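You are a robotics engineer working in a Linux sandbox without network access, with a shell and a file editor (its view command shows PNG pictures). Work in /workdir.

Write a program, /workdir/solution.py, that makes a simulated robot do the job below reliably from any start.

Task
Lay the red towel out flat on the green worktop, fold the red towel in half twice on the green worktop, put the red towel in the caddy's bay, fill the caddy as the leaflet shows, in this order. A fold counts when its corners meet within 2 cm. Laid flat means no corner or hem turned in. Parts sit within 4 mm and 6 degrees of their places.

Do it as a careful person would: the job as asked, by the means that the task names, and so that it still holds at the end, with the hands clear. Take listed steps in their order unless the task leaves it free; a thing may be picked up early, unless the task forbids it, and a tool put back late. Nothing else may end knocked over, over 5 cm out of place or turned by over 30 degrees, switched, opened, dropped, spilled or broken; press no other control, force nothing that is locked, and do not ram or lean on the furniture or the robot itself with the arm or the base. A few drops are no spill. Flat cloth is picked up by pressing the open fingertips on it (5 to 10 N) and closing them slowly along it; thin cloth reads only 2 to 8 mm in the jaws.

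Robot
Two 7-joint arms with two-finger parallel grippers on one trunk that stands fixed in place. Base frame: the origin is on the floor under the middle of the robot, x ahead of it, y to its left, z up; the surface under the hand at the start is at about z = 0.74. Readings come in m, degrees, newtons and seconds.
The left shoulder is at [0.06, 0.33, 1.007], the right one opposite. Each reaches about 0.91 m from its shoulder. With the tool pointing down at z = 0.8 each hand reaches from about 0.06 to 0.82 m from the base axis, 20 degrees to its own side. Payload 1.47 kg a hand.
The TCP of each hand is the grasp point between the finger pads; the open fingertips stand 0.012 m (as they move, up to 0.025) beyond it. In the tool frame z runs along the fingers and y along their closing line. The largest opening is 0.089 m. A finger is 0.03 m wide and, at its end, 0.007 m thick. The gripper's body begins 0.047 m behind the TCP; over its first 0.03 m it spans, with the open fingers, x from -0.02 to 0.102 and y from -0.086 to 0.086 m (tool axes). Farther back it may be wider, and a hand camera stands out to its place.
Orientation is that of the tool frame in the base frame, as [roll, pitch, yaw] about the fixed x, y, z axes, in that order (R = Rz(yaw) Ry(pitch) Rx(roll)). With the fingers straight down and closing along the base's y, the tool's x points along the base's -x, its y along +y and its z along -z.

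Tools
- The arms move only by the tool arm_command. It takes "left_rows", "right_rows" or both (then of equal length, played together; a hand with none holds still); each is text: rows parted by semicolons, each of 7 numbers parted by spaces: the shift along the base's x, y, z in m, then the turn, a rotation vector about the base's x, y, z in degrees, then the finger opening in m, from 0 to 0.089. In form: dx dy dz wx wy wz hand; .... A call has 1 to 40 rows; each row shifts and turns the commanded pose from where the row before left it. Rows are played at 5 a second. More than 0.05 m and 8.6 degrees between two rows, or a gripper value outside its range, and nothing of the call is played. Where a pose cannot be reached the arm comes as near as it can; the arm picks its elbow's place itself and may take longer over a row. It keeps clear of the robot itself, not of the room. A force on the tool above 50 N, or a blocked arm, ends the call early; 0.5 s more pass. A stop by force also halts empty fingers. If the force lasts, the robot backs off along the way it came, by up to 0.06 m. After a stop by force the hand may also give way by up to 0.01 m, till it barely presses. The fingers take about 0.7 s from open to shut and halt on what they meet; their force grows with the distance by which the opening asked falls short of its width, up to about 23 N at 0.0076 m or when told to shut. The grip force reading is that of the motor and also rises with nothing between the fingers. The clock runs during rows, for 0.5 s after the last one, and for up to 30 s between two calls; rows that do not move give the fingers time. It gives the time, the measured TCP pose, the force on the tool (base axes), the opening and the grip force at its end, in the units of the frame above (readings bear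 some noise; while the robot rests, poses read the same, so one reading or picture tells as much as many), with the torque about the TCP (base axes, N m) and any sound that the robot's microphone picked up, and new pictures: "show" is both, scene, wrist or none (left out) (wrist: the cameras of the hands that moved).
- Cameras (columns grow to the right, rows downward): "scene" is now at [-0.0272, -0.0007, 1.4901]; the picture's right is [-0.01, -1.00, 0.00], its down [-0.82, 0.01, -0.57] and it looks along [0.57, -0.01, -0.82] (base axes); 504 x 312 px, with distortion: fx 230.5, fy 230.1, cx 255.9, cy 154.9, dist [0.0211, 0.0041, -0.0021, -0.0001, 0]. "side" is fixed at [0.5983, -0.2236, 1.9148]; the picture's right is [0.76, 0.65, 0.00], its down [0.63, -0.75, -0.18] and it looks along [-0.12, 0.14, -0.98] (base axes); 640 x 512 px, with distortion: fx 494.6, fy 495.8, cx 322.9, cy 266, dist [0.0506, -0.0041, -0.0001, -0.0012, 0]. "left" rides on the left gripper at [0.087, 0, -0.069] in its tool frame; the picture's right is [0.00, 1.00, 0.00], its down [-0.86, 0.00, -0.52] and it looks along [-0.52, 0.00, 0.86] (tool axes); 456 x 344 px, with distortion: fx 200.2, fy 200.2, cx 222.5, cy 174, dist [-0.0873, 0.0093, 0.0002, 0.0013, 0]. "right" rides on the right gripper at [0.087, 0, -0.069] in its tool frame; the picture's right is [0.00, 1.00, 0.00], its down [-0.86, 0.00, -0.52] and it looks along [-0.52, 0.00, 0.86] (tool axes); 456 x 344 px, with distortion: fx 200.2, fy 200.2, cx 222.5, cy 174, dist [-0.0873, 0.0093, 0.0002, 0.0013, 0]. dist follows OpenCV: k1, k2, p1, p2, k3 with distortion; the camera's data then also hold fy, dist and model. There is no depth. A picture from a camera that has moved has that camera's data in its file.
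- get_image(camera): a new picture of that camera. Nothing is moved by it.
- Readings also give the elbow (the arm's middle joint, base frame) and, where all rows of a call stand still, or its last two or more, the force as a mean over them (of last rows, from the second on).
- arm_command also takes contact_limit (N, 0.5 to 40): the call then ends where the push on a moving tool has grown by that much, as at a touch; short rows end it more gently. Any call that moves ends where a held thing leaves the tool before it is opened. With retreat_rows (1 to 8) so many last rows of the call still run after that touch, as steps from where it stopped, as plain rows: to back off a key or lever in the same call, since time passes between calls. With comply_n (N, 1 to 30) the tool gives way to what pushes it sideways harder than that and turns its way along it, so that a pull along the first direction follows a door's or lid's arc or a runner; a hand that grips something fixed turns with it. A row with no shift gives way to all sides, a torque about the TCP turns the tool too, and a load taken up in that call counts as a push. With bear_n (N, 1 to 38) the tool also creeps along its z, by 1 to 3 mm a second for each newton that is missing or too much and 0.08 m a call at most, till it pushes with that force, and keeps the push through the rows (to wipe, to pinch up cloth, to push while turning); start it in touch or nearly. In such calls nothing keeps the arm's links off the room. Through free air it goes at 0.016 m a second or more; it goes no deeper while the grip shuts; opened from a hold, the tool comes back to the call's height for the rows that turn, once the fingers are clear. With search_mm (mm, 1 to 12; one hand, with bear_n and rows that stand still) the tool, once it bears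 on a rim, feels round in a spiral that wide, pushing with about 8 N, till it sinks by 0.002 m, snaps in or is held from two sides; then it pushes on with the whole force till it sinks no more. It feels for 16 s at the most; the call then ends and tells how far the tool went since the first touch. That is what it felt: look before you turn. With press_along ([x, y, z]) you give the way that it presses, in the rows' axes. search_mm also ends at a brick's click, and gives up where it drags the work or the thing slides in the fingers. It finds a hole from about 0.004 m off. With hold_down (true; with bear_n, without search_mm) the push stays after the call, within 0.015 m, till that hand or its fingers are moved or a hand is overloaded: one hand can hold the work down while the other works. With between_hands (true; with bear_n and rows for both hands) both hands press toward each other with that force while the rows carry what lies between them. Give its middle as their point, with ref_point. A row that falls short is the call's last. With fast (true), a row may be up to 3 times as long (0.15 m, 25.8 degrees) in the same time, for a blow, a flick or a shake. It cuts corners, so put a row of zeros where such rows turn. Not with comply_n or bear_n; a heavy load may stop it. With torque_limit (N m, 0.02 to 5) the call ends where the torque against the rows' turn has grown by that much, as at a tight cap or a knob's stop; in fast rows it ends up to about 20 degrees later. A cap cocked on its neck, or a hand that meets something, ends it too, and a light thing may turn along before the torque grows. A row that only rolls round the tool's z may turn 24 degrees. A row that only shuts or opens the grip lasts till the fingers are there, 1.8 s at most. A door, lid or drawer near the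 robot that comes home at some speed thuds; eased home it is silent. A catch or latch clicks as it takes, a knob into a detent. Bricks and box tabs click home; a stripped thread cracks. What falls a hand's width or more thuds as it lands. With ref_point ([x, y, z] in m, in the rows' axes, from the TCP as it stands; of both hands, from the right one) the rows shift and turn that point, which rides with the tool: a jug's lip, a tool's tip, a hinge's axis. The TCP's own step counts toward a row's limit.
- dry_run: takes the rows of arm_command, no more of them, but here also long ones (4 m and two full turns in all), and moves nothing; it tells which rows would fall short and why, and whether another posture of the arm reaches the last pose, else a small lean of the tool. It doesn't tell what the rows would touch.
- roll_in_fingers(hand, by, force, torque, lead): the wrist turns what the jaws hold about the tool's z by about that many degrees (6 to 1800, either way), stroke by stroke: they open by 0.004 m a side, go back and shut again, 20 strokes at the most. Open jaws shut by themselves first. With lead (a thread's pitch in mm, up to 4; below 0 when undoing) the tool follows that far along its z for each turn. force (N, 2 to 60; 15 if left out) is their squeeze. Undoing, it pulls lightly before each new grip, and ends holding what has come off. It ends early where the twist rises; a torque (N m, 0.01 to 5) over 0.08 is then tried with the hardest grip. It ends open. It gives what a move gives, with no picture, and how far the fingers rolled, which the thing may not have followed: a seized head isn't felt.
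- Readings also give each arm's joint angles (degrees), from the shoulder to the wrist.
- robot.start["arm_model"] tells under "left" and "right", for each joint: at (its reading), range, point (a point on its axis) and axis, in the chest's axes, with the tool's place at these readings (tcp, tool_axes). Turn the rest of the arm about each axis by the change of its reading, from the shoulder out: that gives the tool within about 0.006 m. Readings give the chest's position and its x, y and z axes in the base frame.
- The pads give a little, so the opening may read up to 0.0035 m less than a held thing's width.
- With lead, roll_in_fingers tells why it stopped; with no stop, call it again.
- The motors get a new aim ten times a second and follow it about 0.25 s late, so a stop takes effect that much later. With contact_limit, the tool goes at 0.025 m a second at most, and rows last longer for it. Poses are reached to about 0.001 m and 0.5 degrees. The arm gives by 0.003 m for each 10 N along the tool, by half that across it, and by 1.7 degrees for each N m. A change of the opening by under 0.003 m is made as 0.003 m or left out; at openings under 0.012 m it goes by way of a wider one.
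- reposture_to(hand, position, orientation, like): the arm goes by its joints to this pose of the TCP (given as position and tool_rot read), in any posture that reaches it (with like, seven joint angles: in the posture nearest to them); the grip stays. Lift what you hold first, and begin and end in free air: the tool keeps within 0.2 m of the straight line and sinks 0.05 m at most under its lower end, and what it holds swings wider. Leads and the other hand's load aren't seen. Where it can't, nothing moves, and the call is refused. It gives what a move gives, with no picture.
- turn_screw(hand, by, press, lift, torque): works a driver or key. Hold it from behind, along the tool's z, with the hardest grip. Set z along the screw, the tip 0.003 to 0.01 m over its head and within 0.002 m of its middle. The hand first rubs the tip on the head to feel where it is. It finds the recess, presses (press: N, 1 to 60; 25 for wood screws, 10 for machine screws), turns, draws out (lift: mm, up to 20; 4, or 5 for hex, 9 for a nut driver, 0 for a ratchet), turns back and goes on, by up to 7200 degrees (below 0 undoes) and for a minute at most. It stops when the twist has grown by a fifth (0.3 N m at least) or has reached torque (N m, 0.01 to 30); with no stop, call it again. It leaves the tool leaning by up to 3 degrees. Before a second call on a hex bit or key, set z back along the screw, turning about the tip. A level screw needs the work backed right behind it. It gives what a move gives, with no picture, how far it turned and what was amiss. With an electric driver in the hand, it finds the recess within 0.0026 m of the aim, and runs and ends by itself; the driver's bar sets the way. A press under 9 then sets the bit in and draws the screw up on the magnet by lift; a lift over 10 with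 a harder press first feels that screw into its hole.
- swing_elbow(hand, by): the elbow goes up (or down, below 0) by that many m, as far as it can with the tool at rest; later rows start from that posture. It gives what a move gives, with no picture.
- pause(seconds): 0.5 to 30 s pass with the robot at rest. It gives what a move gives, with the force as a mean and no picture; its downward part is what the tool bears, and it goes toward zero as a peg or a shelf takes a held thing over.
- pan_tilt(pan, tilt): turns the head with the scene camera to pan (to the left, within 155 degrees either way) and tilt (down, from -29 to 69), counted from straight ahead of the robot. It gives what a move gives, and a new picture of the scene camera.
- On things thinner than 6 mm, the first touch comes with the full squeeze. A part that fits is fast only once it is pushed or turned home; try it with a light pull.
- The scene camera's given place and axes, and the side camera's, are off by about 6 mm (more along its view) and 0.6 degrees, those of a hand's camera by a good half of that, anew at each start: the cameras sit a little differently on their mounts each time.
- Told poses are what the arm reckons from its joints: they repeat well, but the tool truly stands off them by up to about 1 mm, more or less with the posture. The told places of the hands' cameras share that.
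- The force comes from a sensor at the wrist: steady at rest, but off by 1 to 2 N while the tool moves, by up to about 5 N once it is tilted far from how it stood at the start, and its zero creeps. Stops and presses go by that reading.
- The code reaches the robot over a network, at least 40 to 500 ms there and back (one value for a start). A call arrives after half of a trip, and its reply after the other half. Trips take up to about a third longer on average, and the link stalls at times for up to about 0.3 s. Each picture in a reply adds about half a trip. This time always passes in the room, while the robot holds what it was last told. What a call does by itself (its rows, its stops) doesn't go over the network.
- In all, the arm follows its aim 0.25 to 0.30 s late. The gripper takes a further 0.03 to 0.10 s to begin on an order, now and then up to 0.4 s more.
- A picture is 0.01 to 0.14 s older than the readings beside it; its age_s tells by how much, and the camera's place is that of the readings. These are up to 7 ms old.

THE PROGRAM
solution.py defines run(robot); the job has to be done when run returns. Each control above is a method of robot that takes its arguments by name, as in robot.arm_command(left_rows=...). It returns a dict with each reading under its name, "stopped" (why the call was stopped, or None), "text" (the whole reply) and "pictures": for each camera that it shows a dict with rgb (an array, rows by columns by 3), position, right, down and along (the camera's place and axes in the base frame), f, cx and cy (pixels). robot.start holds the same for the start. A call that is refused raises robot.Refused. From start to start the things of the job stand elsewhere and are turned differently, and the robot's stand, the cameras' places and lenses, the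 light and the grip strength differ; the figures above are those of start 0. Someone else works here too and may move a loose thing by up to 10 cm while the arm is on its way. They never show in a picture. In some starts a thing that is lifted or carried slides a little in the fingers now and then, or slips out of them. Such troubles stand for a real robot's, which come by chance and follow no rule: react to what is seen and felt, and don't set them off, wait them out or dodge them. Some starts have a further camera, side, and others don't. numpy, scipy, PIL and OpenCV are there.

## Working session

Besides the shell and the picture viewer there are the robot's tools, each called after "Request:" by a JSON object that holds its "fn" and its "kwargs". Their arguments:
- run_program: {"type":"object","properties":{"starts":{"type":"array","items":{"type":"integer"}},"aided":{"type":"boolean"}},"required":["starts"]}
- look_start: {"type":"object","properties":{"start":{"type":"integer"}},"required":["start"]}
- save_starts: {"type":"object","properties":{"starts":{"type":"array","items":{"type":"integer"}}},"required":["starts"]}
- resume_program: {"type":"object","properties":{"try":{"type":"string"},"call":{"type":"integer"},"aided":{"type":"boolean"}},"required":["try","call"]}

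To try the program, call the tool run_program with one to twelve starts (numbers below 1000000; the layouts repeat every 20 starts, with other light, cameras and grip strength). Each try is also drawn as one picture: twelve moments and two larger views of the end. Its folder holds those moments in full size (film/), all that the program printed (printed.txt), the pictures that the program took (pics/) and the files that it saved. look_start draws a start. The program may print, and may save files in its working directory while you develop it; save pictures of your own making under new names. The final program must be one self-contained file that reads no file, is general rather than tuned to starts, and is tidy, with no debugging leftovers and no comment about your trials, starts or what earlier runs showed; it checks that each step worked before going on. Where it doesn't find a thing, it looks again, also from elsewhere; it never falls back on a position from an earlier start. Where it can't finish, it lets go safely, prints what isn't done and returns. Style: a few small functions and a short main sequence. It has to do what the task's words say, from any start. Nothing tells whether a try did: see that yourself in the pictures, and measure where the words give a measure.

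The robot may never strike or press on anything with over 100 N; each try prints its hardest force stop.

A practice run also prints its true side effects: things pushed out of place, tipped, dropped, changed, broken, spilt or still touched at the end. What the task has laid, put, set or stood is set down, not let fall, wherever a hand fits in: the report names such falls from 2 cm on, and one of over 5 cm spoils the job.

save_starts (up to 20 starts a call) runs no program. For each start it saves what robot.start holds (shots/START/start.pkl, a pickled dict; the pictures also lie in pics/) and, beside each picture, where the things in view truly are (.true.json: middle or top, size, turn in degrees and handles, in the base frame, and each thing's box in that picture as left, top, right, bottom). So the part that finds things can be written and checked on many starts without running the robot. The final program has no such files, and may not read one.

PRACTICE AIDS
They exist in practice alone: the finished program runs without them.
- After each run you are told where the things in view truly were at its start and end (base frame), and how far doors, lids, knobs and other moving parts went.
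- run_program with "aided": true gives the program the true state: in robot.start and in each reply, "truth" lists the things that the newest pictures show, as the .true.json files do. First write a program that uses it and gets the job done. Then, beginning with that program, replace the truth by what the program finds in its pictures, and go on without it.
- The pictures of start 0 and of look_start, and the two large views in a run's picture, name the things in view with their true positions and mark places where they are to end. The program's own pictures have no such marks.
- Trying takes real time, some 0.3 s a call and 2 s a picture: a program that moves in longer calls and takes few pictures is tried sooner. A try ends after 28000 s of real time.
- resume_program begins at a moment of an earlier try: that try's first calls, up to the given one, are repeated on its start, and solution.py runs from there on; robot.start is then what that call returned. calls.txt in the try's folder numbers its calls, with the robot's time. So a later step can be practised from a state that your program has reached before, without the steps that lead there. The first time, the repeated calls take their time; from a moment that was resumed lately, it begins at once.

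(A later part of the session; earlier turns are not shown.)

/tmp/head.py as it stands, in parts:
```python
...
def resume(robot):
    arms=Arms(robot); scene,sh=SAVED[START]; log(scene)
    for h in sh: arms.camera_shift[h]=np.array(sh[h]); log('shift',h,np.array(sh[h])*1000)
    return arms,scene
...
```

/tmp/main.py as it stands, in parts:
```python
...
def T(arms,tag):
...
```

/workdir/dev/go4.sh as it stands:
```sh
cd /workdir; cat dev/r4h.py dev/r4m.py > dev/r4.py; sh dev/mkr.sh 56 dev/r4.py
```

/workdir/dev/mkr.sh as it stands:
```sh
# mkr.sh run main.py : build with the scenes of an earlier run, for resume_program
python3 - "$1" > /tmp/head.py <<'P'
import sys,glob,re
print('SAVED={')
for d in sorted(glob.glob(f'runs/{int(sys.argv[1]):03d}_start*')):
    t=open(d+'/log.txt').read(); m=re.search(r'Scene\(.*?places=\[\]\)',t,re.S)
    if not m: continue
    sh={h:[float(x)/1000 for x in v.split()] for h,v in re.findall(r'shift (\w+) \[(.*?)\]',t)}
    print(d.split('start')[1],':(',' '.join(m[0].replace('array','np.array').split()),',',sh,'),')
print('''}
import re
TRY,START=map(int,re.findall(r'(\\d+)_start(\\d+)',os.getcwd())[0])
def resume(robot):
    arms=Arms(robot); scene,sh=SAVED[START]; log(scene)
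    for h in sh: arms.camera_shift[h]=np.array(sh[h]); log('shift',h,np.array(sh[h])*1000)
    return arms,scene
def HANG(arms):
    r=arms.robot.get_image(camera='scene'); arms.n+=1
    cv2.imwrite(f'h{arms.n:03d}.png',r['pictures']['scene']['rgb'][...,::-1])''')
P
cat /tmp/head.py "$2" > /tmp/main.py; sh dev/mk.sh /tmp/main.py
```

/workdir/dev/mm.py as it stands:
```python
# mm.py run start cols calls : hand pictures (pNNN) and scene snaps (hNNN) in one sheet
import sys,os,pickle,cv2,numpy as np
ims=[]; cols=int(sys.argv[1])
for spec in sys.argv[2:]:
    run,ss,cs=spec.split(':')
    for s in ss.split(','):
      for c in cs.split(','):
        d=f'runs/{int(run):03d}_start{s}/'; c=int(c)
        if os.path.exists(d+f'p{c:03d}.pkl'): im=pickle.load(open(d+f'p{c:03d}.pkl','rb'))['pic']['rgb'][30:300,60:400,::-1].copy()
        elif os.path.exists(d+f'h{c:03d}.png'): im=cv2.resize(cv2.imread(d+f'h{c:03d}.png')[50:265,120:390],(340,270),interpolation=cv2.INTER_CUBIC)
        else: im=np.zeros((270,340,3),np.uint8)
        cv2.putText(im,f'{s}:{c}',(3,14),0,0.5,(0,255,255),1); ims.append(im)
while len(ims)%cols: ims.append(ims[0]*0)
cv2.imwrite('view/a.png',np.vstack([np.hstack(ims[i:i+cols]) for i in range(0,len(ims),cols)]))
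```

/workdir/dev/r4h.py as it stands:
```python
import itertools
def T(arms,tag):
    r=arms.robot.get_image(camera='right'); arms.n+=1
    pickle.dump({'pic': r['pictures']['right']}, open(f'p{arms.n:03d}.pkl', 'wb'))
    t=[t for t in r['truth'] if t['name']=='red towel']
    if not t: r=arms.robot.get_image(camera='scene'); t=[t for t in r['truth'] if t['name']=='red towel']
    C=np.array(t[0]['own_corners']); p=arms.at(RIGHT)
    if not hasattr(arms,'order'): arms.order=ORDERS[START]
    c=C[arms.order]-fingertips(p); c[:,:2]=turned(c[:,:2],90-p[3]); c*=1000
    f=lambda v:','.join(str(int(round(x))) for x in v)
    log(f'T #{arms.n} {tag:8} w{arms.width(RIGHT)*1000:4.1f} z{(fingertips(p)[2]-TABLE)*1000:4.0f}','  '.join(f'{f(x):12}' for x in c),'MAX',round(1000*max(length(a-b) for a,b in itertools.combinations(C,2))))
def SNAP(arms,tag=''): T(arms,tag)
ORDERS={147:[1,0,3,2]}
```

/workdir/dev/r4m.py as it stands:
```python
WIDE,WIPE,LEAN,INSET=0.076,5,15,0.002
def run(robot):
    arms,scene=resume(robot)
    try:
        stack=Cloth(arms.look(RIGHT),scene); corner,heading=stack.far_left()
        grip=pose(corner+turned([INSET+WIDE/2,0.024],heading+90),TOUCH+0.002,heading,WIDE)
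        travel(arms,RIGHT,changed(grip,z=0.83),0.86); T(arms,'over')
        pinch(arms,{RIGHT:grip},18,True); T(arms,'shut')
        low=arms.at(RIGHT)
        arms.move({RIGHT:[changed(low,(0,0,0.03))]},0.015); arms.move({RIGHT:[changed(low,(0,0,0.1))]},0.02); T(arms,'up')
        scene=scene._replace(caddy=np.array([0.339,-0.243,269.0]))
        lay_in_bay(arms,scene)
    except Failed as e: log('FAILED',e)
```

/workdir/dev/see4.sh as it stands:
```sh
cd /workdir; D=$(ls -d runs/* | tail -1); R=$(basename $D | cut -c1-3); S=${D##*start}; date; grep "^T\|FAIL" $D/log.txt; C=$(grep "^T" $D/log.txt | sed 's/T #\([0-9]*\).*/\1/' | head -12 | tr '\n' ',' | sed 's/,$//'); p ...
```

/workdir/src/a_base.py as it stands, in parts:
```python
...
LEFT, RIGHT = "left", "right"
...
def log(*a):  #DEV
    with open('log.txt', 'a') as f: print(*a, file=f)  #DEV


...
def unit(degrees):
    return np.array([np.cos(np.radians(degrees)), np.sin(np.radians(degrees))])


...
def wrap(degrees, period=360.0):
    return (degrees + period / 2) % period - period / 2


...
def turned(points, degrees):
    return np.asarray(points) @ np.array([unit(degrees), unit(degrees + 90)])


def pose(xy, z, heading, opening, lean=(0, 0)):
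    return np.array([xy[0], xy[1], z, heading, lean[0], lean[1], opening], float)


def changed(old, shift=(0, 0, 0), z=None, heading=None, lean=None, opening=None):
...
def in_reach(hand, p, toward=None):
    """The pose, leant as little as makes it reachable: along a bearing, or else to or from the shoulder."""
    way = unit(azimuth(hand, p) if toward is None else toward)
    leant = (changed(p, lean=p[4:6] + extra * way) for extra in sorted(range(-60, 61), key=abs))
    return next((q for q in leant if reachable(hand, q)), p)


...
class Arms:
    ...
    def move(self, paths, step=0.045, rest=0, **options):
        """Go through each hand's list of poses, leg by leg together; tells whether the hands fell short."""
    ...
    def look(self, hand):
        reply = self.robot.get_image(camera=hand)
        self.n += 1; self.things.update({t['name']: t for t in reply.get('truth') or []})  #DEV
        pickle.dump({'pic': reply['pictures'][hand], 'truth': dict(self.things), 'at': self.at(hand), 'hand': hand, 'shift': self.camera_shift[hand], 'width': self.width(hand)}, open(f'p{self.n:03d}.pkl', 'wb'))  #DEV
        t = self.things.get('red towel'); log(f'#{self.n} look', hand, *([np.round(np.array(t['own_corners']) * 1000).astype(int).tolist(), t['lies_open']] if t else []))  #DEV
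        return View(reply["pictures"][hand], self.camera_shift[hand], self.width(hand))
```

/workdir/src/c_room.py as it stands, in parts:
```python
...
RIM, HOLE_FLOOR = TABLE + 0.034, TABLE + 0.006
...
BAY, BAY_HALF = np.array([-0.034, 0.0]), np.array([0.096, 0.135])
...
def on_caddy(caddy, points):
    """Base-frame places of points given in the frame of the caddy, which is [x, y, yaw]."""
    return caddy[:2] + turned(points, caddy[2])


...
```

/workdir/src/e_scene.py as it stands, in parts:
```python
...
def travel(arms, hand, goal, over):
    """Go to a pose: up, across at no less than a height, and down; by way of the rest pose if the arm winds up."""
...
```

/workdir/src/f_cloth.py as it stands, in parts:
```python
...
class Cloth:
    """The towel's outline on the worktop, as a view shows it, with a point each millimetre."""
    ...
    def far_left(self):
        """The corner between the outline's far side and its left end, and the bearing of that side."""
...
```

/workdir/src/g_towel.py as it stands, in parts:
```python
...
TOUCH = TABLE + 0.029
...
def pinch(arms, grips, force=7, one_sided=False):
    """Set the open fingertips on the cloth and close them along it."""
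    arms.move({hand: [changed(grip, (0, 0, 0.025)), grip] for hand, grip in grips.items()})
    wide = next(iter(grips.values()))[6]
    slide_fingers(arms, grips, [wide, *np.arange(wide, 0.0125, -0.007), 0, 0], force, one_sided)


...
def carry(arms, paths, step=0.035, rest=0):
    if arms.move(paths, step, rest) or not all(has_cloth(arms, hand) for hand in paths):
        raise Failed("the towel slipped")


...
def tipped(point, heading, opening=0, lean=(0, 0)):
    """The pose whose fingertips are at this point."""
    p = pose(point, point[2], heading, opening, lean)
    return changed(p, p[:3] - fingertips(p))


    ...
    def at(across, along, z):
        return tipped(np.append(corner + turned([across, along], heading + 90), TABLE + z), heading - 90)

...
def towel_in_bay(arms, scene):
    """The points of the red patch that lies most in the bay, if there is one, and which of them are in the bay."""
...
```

Request:
{"fn": "resume_program", "kwargs": {"try": "056_start147", "call": 100, "aided": true}}

```text
start 147: the program ran to its end; ended at 290 s after 20 calls; force stops 0; side effects: none; picture: runs/060_start147/film.png
truly, at the start (base frame, m): red towel middle [0.484, 0.405, 0.76], its own corners [[0.425, 0.471, 0.741], [0.392, 0.336, 0.752], [0.519, 0.285, 0.741], [0.594, 0.481, 0.741]], 29% lying open; green worktop top [0.46, 0.05, 0.74], turned 90.0 degrees; caddy's bay top [0.34, -0.209, 0.746], turned -91.0 degrees; barbecue caddy middle [0.339, -0.243, 0.757], turned -91.0 degrees; ketchup bottle middle [0.371, -0.457, 0.818], turned 166.0 degrees; mustard bottle middle [0.236, -0.434, 0.818], turned 91.0 degrees; salt pot middle [0.444, -0.472, 0.781], turned 55.0 degrees; pepper pot middle [0.329, -0.525, 0.781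], turned 179.0 degrees; leaflet middle [0.608, -0.285, 0.873], turned -89.0 degrees
truly, at the end (base frame, m): red towel middle [0.345, -0.222, 0.752], its own corners [[0.46, -0.268, 0.747], [0.443, -0.278, 0.747], [0.465, -0.249, 0.747], [0.456, -0.263, 0.749]], 25% lying open; green worktop top [0.46, 0.05, 0.74], turned 90.0 degrees; caddy's bay top [0.34, -0.209, 0.746], turned -91.0 degrees; barbecue caddy middle [0.339, -0.243, 0.757], turned -91.0 degrees; ketchup bottle middle [0.371, -0.457, 0.818], turned 166.0 degrees; mustard bottle middle [0.236, -0.434, 0.818], turned 91.0 degrees; salt pot middle [0.444, -0.472, 0.781], turned 55.0 degrees; pepper pot middle [0.329, -0.525, 0.781], turned 179.0 degrees; leaflet middle [0.608, -0.285, 0.873], turned -89.0 degrees
```

```bash
bash /workdir/dev/see4.sh; cd /workdir; sed -i 's/0.076,5,15,0.013/0.076,5,15,0.002/' dev/r4m.py; sh dev/go4.sh
```

```text
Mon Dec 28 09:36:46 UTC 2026
T #3 over     w76.1 z  64 41,20,-63     46,24,-62     41,21,-60     47,17,-60    MAX 7
T #7 shut     w 8.4 z   5 9,21,-4       13,26,-3      12,23,-2      14,20,-2     MAX 6
T #10 up       w 7.2 z 105 19,15,-20     5,28,-14      10,22,-11     13,20,-9     MAX 19
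T #12 hanging  w 6.7 z 263 19,13,-23     4,29,-12      6,22,-11      7,20,-8      MAX 24
T #15 in bay   w 6.7 z  19 28,13,-12     6,28,-7       8,23,-7       8,21,-3      MAX 27
T #18 opened   w87.6 z   8 71,17,-1      61,33,-1      55,29,1       42,38,-1     MAX 36
1546 solution.py
```

Request:
{"fn": "resume_program", "kwargs": {"try": "056_start147", "call": 100, "aided": true}}

```text
start 147: the program ran to its end; ended at 290 s after 20 calls; force stops 0; side effects: none; picture: runs/061_start147/film.png
truly, at the start (base frame, m): red towel middle [0.484, 0.405, 0.76], its own corners [[0.425, 0.471, 0.741], [0.392, 0.336, 0.752], [0.519, 0.285, 0.741], [0.594, 0.481, 0.741]], 29% lying open; green worktop top [0.46, 0.05, 0.74], turned 90.0 degrees; caddy's bay top [0.34, -0.209, 0.746], turned -91.0 degrees; barbecue caddy middle [0.339, -0.243, 0.757], turned -91.0 degrees; ketchup bottle middle [0.371, -0.457, 0.818], turned 166.0 degrees; mustard bottle middle [0.236, -0.434, 0.818], turned 91.0 degrees; salt pot middle [0.444, -0.472, 0.781], turned 55.0 degrees; pepper pot middle [0.329, -0.525, 0.781], turned 179.0 degrees; leaflet middle [0.608, -0.285, 0.873], turned -89.0 degrees
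truly, at the end (base frame, m): red towel middle [0.35, -0.204, 0.752], its own corners [[0.465, -0.225, 0.747], [0.463, -0.234, 0.747], [0.462, -0.224, 0.751], [0.458, -0.227, 0.75]], 25% lying open; green worktop top [0.46, 0.05, 0.74], turned 90.0 degrees; caddy's bay top [0.34, -0.209, 0.746], turned -91.0 degrees; barbecue caddy middle [0.339, -0.243, 0.757], turned -91.0 degrees; ketchup bottle middle [0.371, -0.457, 0.818], turned 166.0 degrees; mustard bottle middle [0.236, -0.434, 0.818], turned 91.0 degrees; salt pot middle [0.444, -0.472, 0.781], turned 55.0 degrees; pepper pot middle [0.329, -0.525, 0.781], turned 179.0 degrees; leaflet middle [0.608, -0.285, 0.873], turned -89.0 degrees
```

```bash
bash /workdir/dev/see4.sh; cd /workdir; python3 dev/mm.py 4 59:147:7,10,15,18 60:147:7,10,15,18 61:147:7,10,15,18
```

```text
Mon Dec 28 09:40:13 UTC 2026
T #3 over     w76.1 z  64 30,21,-63     35,25,-62     30,22,-60     36,18,-60    MAX 7
T #7 shut     w10.8 z   4 13,16,-3      5,20,-3       3,16,6        4,15,4       MAX 13
T #10 up       w10.3 z 105 9,15,-17      4,20,-5       4,16,5        5,15,3       MAX 23
T #12 hanging  w 6.7 z 262 8,22,-13      3,20,-4       2,16,5        2,14,4       MAX 20
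T #15 in bay   w 6.7 z  19 12,21,-9      2,19,0        1,13,9        2,12,7       MAX 23
T #18 opened   w87.6 z   6 27,35,1       18,37,1       19,29,4       17,34,5      MAX 11
```

View /workdir/view/a.png

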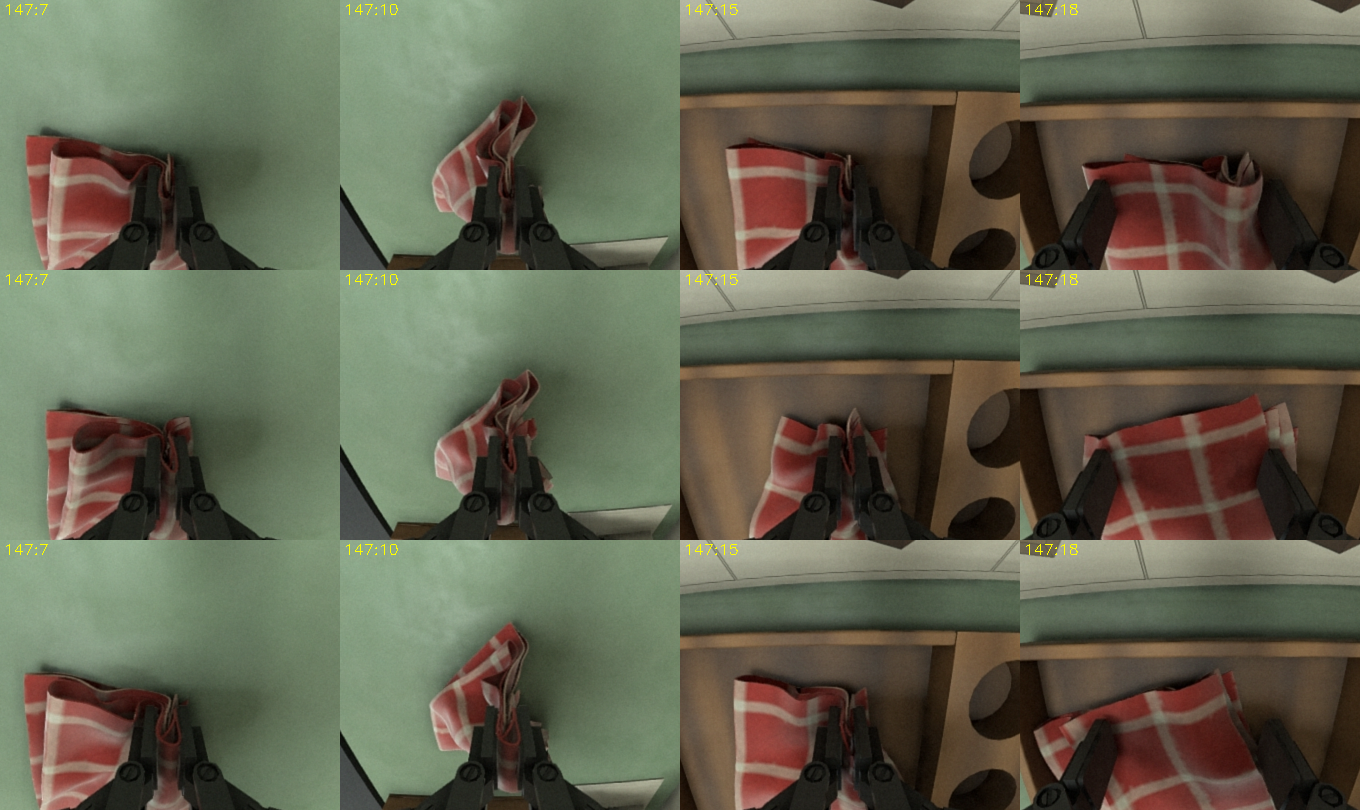

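```bash
cd /workdir
cat > dev/r4m.py <<'E'
WIDE,INSET=0.076,0.006
def lay_in_bay(arms, scene):
    def over_bay(ahead, aside, up, lean):
        tips = np.append(on_caddy(scene.caddy, BAY) + turned([ahead, -aside], way), HOLE_FLOOR + up)
        return in_reach(RIGHT, tipped(tips, way, 0, lean * unit(way)), way)
    way, here = -45 + wrap(scene.caddy[2] + 135, 180), arms.at(RIGHT)
    carry(arms, {RIGHT: [in_reach(RIGHT, changed(here, z=1.0, lean=20 * unit(here[3])), here[3]), over_bay(-0.09, 0.02, 0.26, 30)]}, 0.03, 2)
    T(arms, 'hanging')
    path = (-0.09, 0.02, 0.18, 30), (0, 0.025, 0.09, 25), (0.06, 0.035, 0.04, 20), (0.088, 0.035, 0.01, 10)
    carry(arms, {RIGHT: [over_bay(*leg) for leg in path]}, 0.015)
    T(arms, 'in bay')
    down=arms.at(RIGHT)
    arms.move({RIGHT:[changed(down,opening=o) for o in (0.02,0.035,0.05,0.06)]},rest=1); T(arms,'opened')
    arms.move({RIGHT:[changed(down,(0,0,0.07),opening=0.06)]},0.02); T(arms,'clear')
def run(robot):
    arms,scene=resume(robot)
    try:
        stack=Cloth(arms.look(RIGHT),scene); corner,heading=stack.far_left()
        grip=pose(corner+turned([INSET+WIDE/2,0.024],heading+90),TOUCH+0.002,heading,WIDE)
        travel(arms,RIGHT,changed(grip,z=0.83),0.86); T(arms,'over')
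        pinch(arms,{RIGHT:grip},18,True); T(arms,'shut')
        low=arms.at(RIGHT)
        arms.move({RIGHT:[changed(low,(0,0,0.03))]},0.015); arms.move({RIGHT:[changed(low,(0,0,0.1))]},0.02); T(arms,'up')
        scene=scene._replace(caddy=np.array([0.339,-0.243,269.0]))
        lay_in_bay(arms,scene); towel_in_bay(arms,scene); T(arms,'end')
    except Failed as e: log('FAILED',e)
E
sh dev/go4.sh
```

```text
1559 solution.py
```

Request:
{"fn": "resume_program", "kwargs": {"try": "056_start147", "call": 100, "aided": true}}

```text
start 147: the program ran to its end; ended at 290 s after 22 calls; force stops 0; side effects: none; picture: runs/062_start147/film.png
truly, at the start (base frame, m): red towel middle [0.484, 0.405, 0.76], its own corners [[0.425, 0.471, 0.741], [0.392, 0.336, 0.752], [0.519, 0.285, 0.741], [0.594, 0.481, 0.741]], 29% lying open; green worktop top [0.46, 0.05, 0.74], turned 90.0 degrees; caddy's bay top [0.34, -0.209, 0.746], turned -91.0 degrees; barbecue caddy middle [0.339, -0.243, 0.757], turned -91.0 degrees; ketchup bottle middle [0.371, -0.457, 0.818], turned 166.0 degrees; mustard bottle middle [0.236, -0.434, 0.818], turned 91.0 degrees; salt pot middle [0.444, -0.472, 0.781], turned 55.0 degrees; pepper pot middle [0.329, -0.525, 0.781], turned 179.0 degrees; leaflet middle [0.608, -0.285, 0.873], turned -89.0 degrees
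truly, at the end (base frame, m): red towel middle [0.346, -0.223, 0.753], its own corners [[0.451, -0.264, 0.752], [0.44, -0.247, 0.747], [0.446, -0.268, 0.75], [0.448, -0.266, 0.756]], 23% lying open; green worktop top [0.46, 0.05, 0.74], turned 90.0 degrees; caddy's bay top [0.34, -0.209, 0.746], turned -91.0 degrees; barbecue caddy middle [0.339, -0.243, 0.757], turned -91.0 degrees; ketchup bottle middle [0.371, -0.457, 0.818], turned 166.0 degrees; mustard bottle middle [0.236, -0.434, 0.818], turned 91.0 degrees; salt pot middle [0.444, -0.472, 0.781], turned 55.0 degrees; pepper pot middle [0.329, -0.525, 0.781], turned 179.0 degrees; leaflet middle [0.608, -0.285, 0.873], turned -89.0 degrees
```

```bash
bash /workdir/dev/see4.sh
```

```text
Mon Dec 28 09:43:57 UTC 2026
T #3 over     w76.1 z  66 34,20,-65     38,24,-64     34,21,-62     40,17,-62    MAX 7
T #7 shut     w10.8 z   4 3,15,-4       3,23,-1       4,20,2        4,19,-3      MAX 9
T #10 up       w10.1 z 105 1,15,-4       2,24,-1       3,21,2        4,20,-3      MAX 10
T #12 hanging  w 9.6 z 262 1,14,-4       1,23,-1       3,19,3        4,18,-1      MAX 10
T #15 in bay   w 9.6 z  16 1,13,-4       2,23,1        3,19,4        3,18,0       MAX 11
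T #17 opened   w59.5 z  16 2,13,-9       19,24,-4      21,21,0       23,19,-6     MAX 22
T #19 clear    w59.5 z  86 2,13,-79      19,24,-74     21,21,-70     23,19,-76    MAX 22
T #22 end      w88.8 z 220 37,126,-213   54,137,-208   56,134,-204   58,132,-210  MAX 22
```

View /workdir/view/a.png

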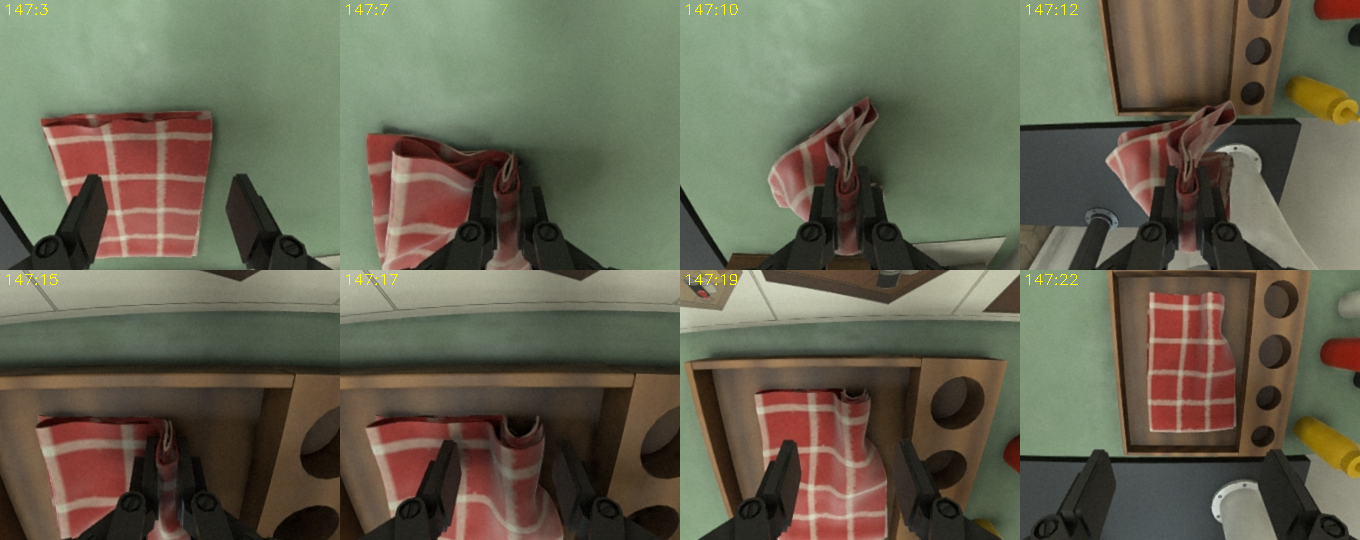

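```bash
cd /workdir; wc -l src/*.py; cat dev/mk.sh; cat dev/go4.sh; cat dev/see4.sh; cat dev/r4m.py
```

```text
  193 src/a_base.py
  120 src/b_view.py
   78 src/c_room.py
  132 src/d_items.py
  124 src/e_scene.py
  161 src/f_cloth.py
  495 src/g_towel.py
  194 src/h_fill.py
   21 src/z_main.py
 1518 total
# mk.sh main.py : dev build;  mk.sh : final build
cd /workdir
if [ -n "$1" ]; then cat src/[a-y]_*.py $1 > solution.py; else cat src/[a-z]_*.py | grep -v '#DEV' > solution.py; fi
python3 -m py_compile solution.py && wc -l solution.py
cd /workdir; cat dev/r4h.py dev/r4m.py > dev/r4.py; sh dev/mkr.sh 56 dev/r4.py
cd /workdir; D=$(ls -d runs/* | tail -1); R=$(basename $D | cut -c1-3); S=${D##*start}; date; grep "^T\|FAIL" $D/log.txt; C=$(grep "^T" $D/log.txt | sed 's/T #\([0-9]*\).*/\1/' | head -12 | tr '\n' ',' | sed 's/,$//'); python3 dev/mm.py 4 $((10#$R)):$S:$C
WIDE,INSET=0.076,0.006
def lay_in_bay(arms, scene):
    def over_bay(ahead, aside, up, lean):
        tips = np.append(on_caddy(scene.caddy, BAY) + turned([ahead, -aside], way), HOLE_FLOOR + up)
        return in_reach(RIGHT, tipped(tips, way, 0, lean * unit(way)), way)
    way, here = -45 + wrap(scene.caddy[2] + 135, 180), arms.at(RIGHT)
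    carry(arms, {RIGHT: [in_reach(RIGHT, changed(here, z=1.0, lean=20 * unit(here[3])), here[3]), over_bay(-0.09, 0.02, 0.26, 30)]}, 0.03, 2)
    T(arms, 'hanging')
    path = (-0.09, 0.02, 0.18, 30), (0, 0.025, 0.09, 25), (0.06, 0.035, 0.04, 20), (0.088, 0.035, 0.01, 10)
    carry(arms, {RIGHT: [over_bay(*leg) for leg in path]}, 0.015)
    T(arms, 'in bay')
    down=arms.at(RIGHT)
    arms.move({RIGHT:[changed(down,opening=o) for o in (0.02,0.035,0.05,0.06)]},rest=1); T(arms,'opened')
    arms.move({RIGHT:[changed(down,(0,0,0.07),opening=0.06)]},0.02); T(arms,'clear')
def run(robot):
    arms,scene=resume(robot)
    try:
        stack=Cloth(arms.look(RIGHT),scene); corner,heading=stack.far_left()
        grip=pose(corner+turned([INSET+WIDE/2,0.024],heading+90),TOUCH+0.002,heading,WIDE)
        travel(arms,RIGHT,changed(grip,z=0.83),0.86); T(arms,'over')
        pinch(arms,{RIGHT:grip},18,True); T(arms,'shut')
        low=arms.at(RIGHT)
        arms.move({RIGHT:[changed(low,(0,0,0.03))]},0.015); arms.move({RIGHT:[changed(low,(0,0,0.1))]},0.02); T(arms,'up')
        scene=scene._replace(caddy=np.array([0.339,-0.243,269.0]))
        lay_in_bay(arms,scene); towel_in_bay(arms,scene); T(arms,'end')
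    except Failed as e: log('FAILED',e)
```

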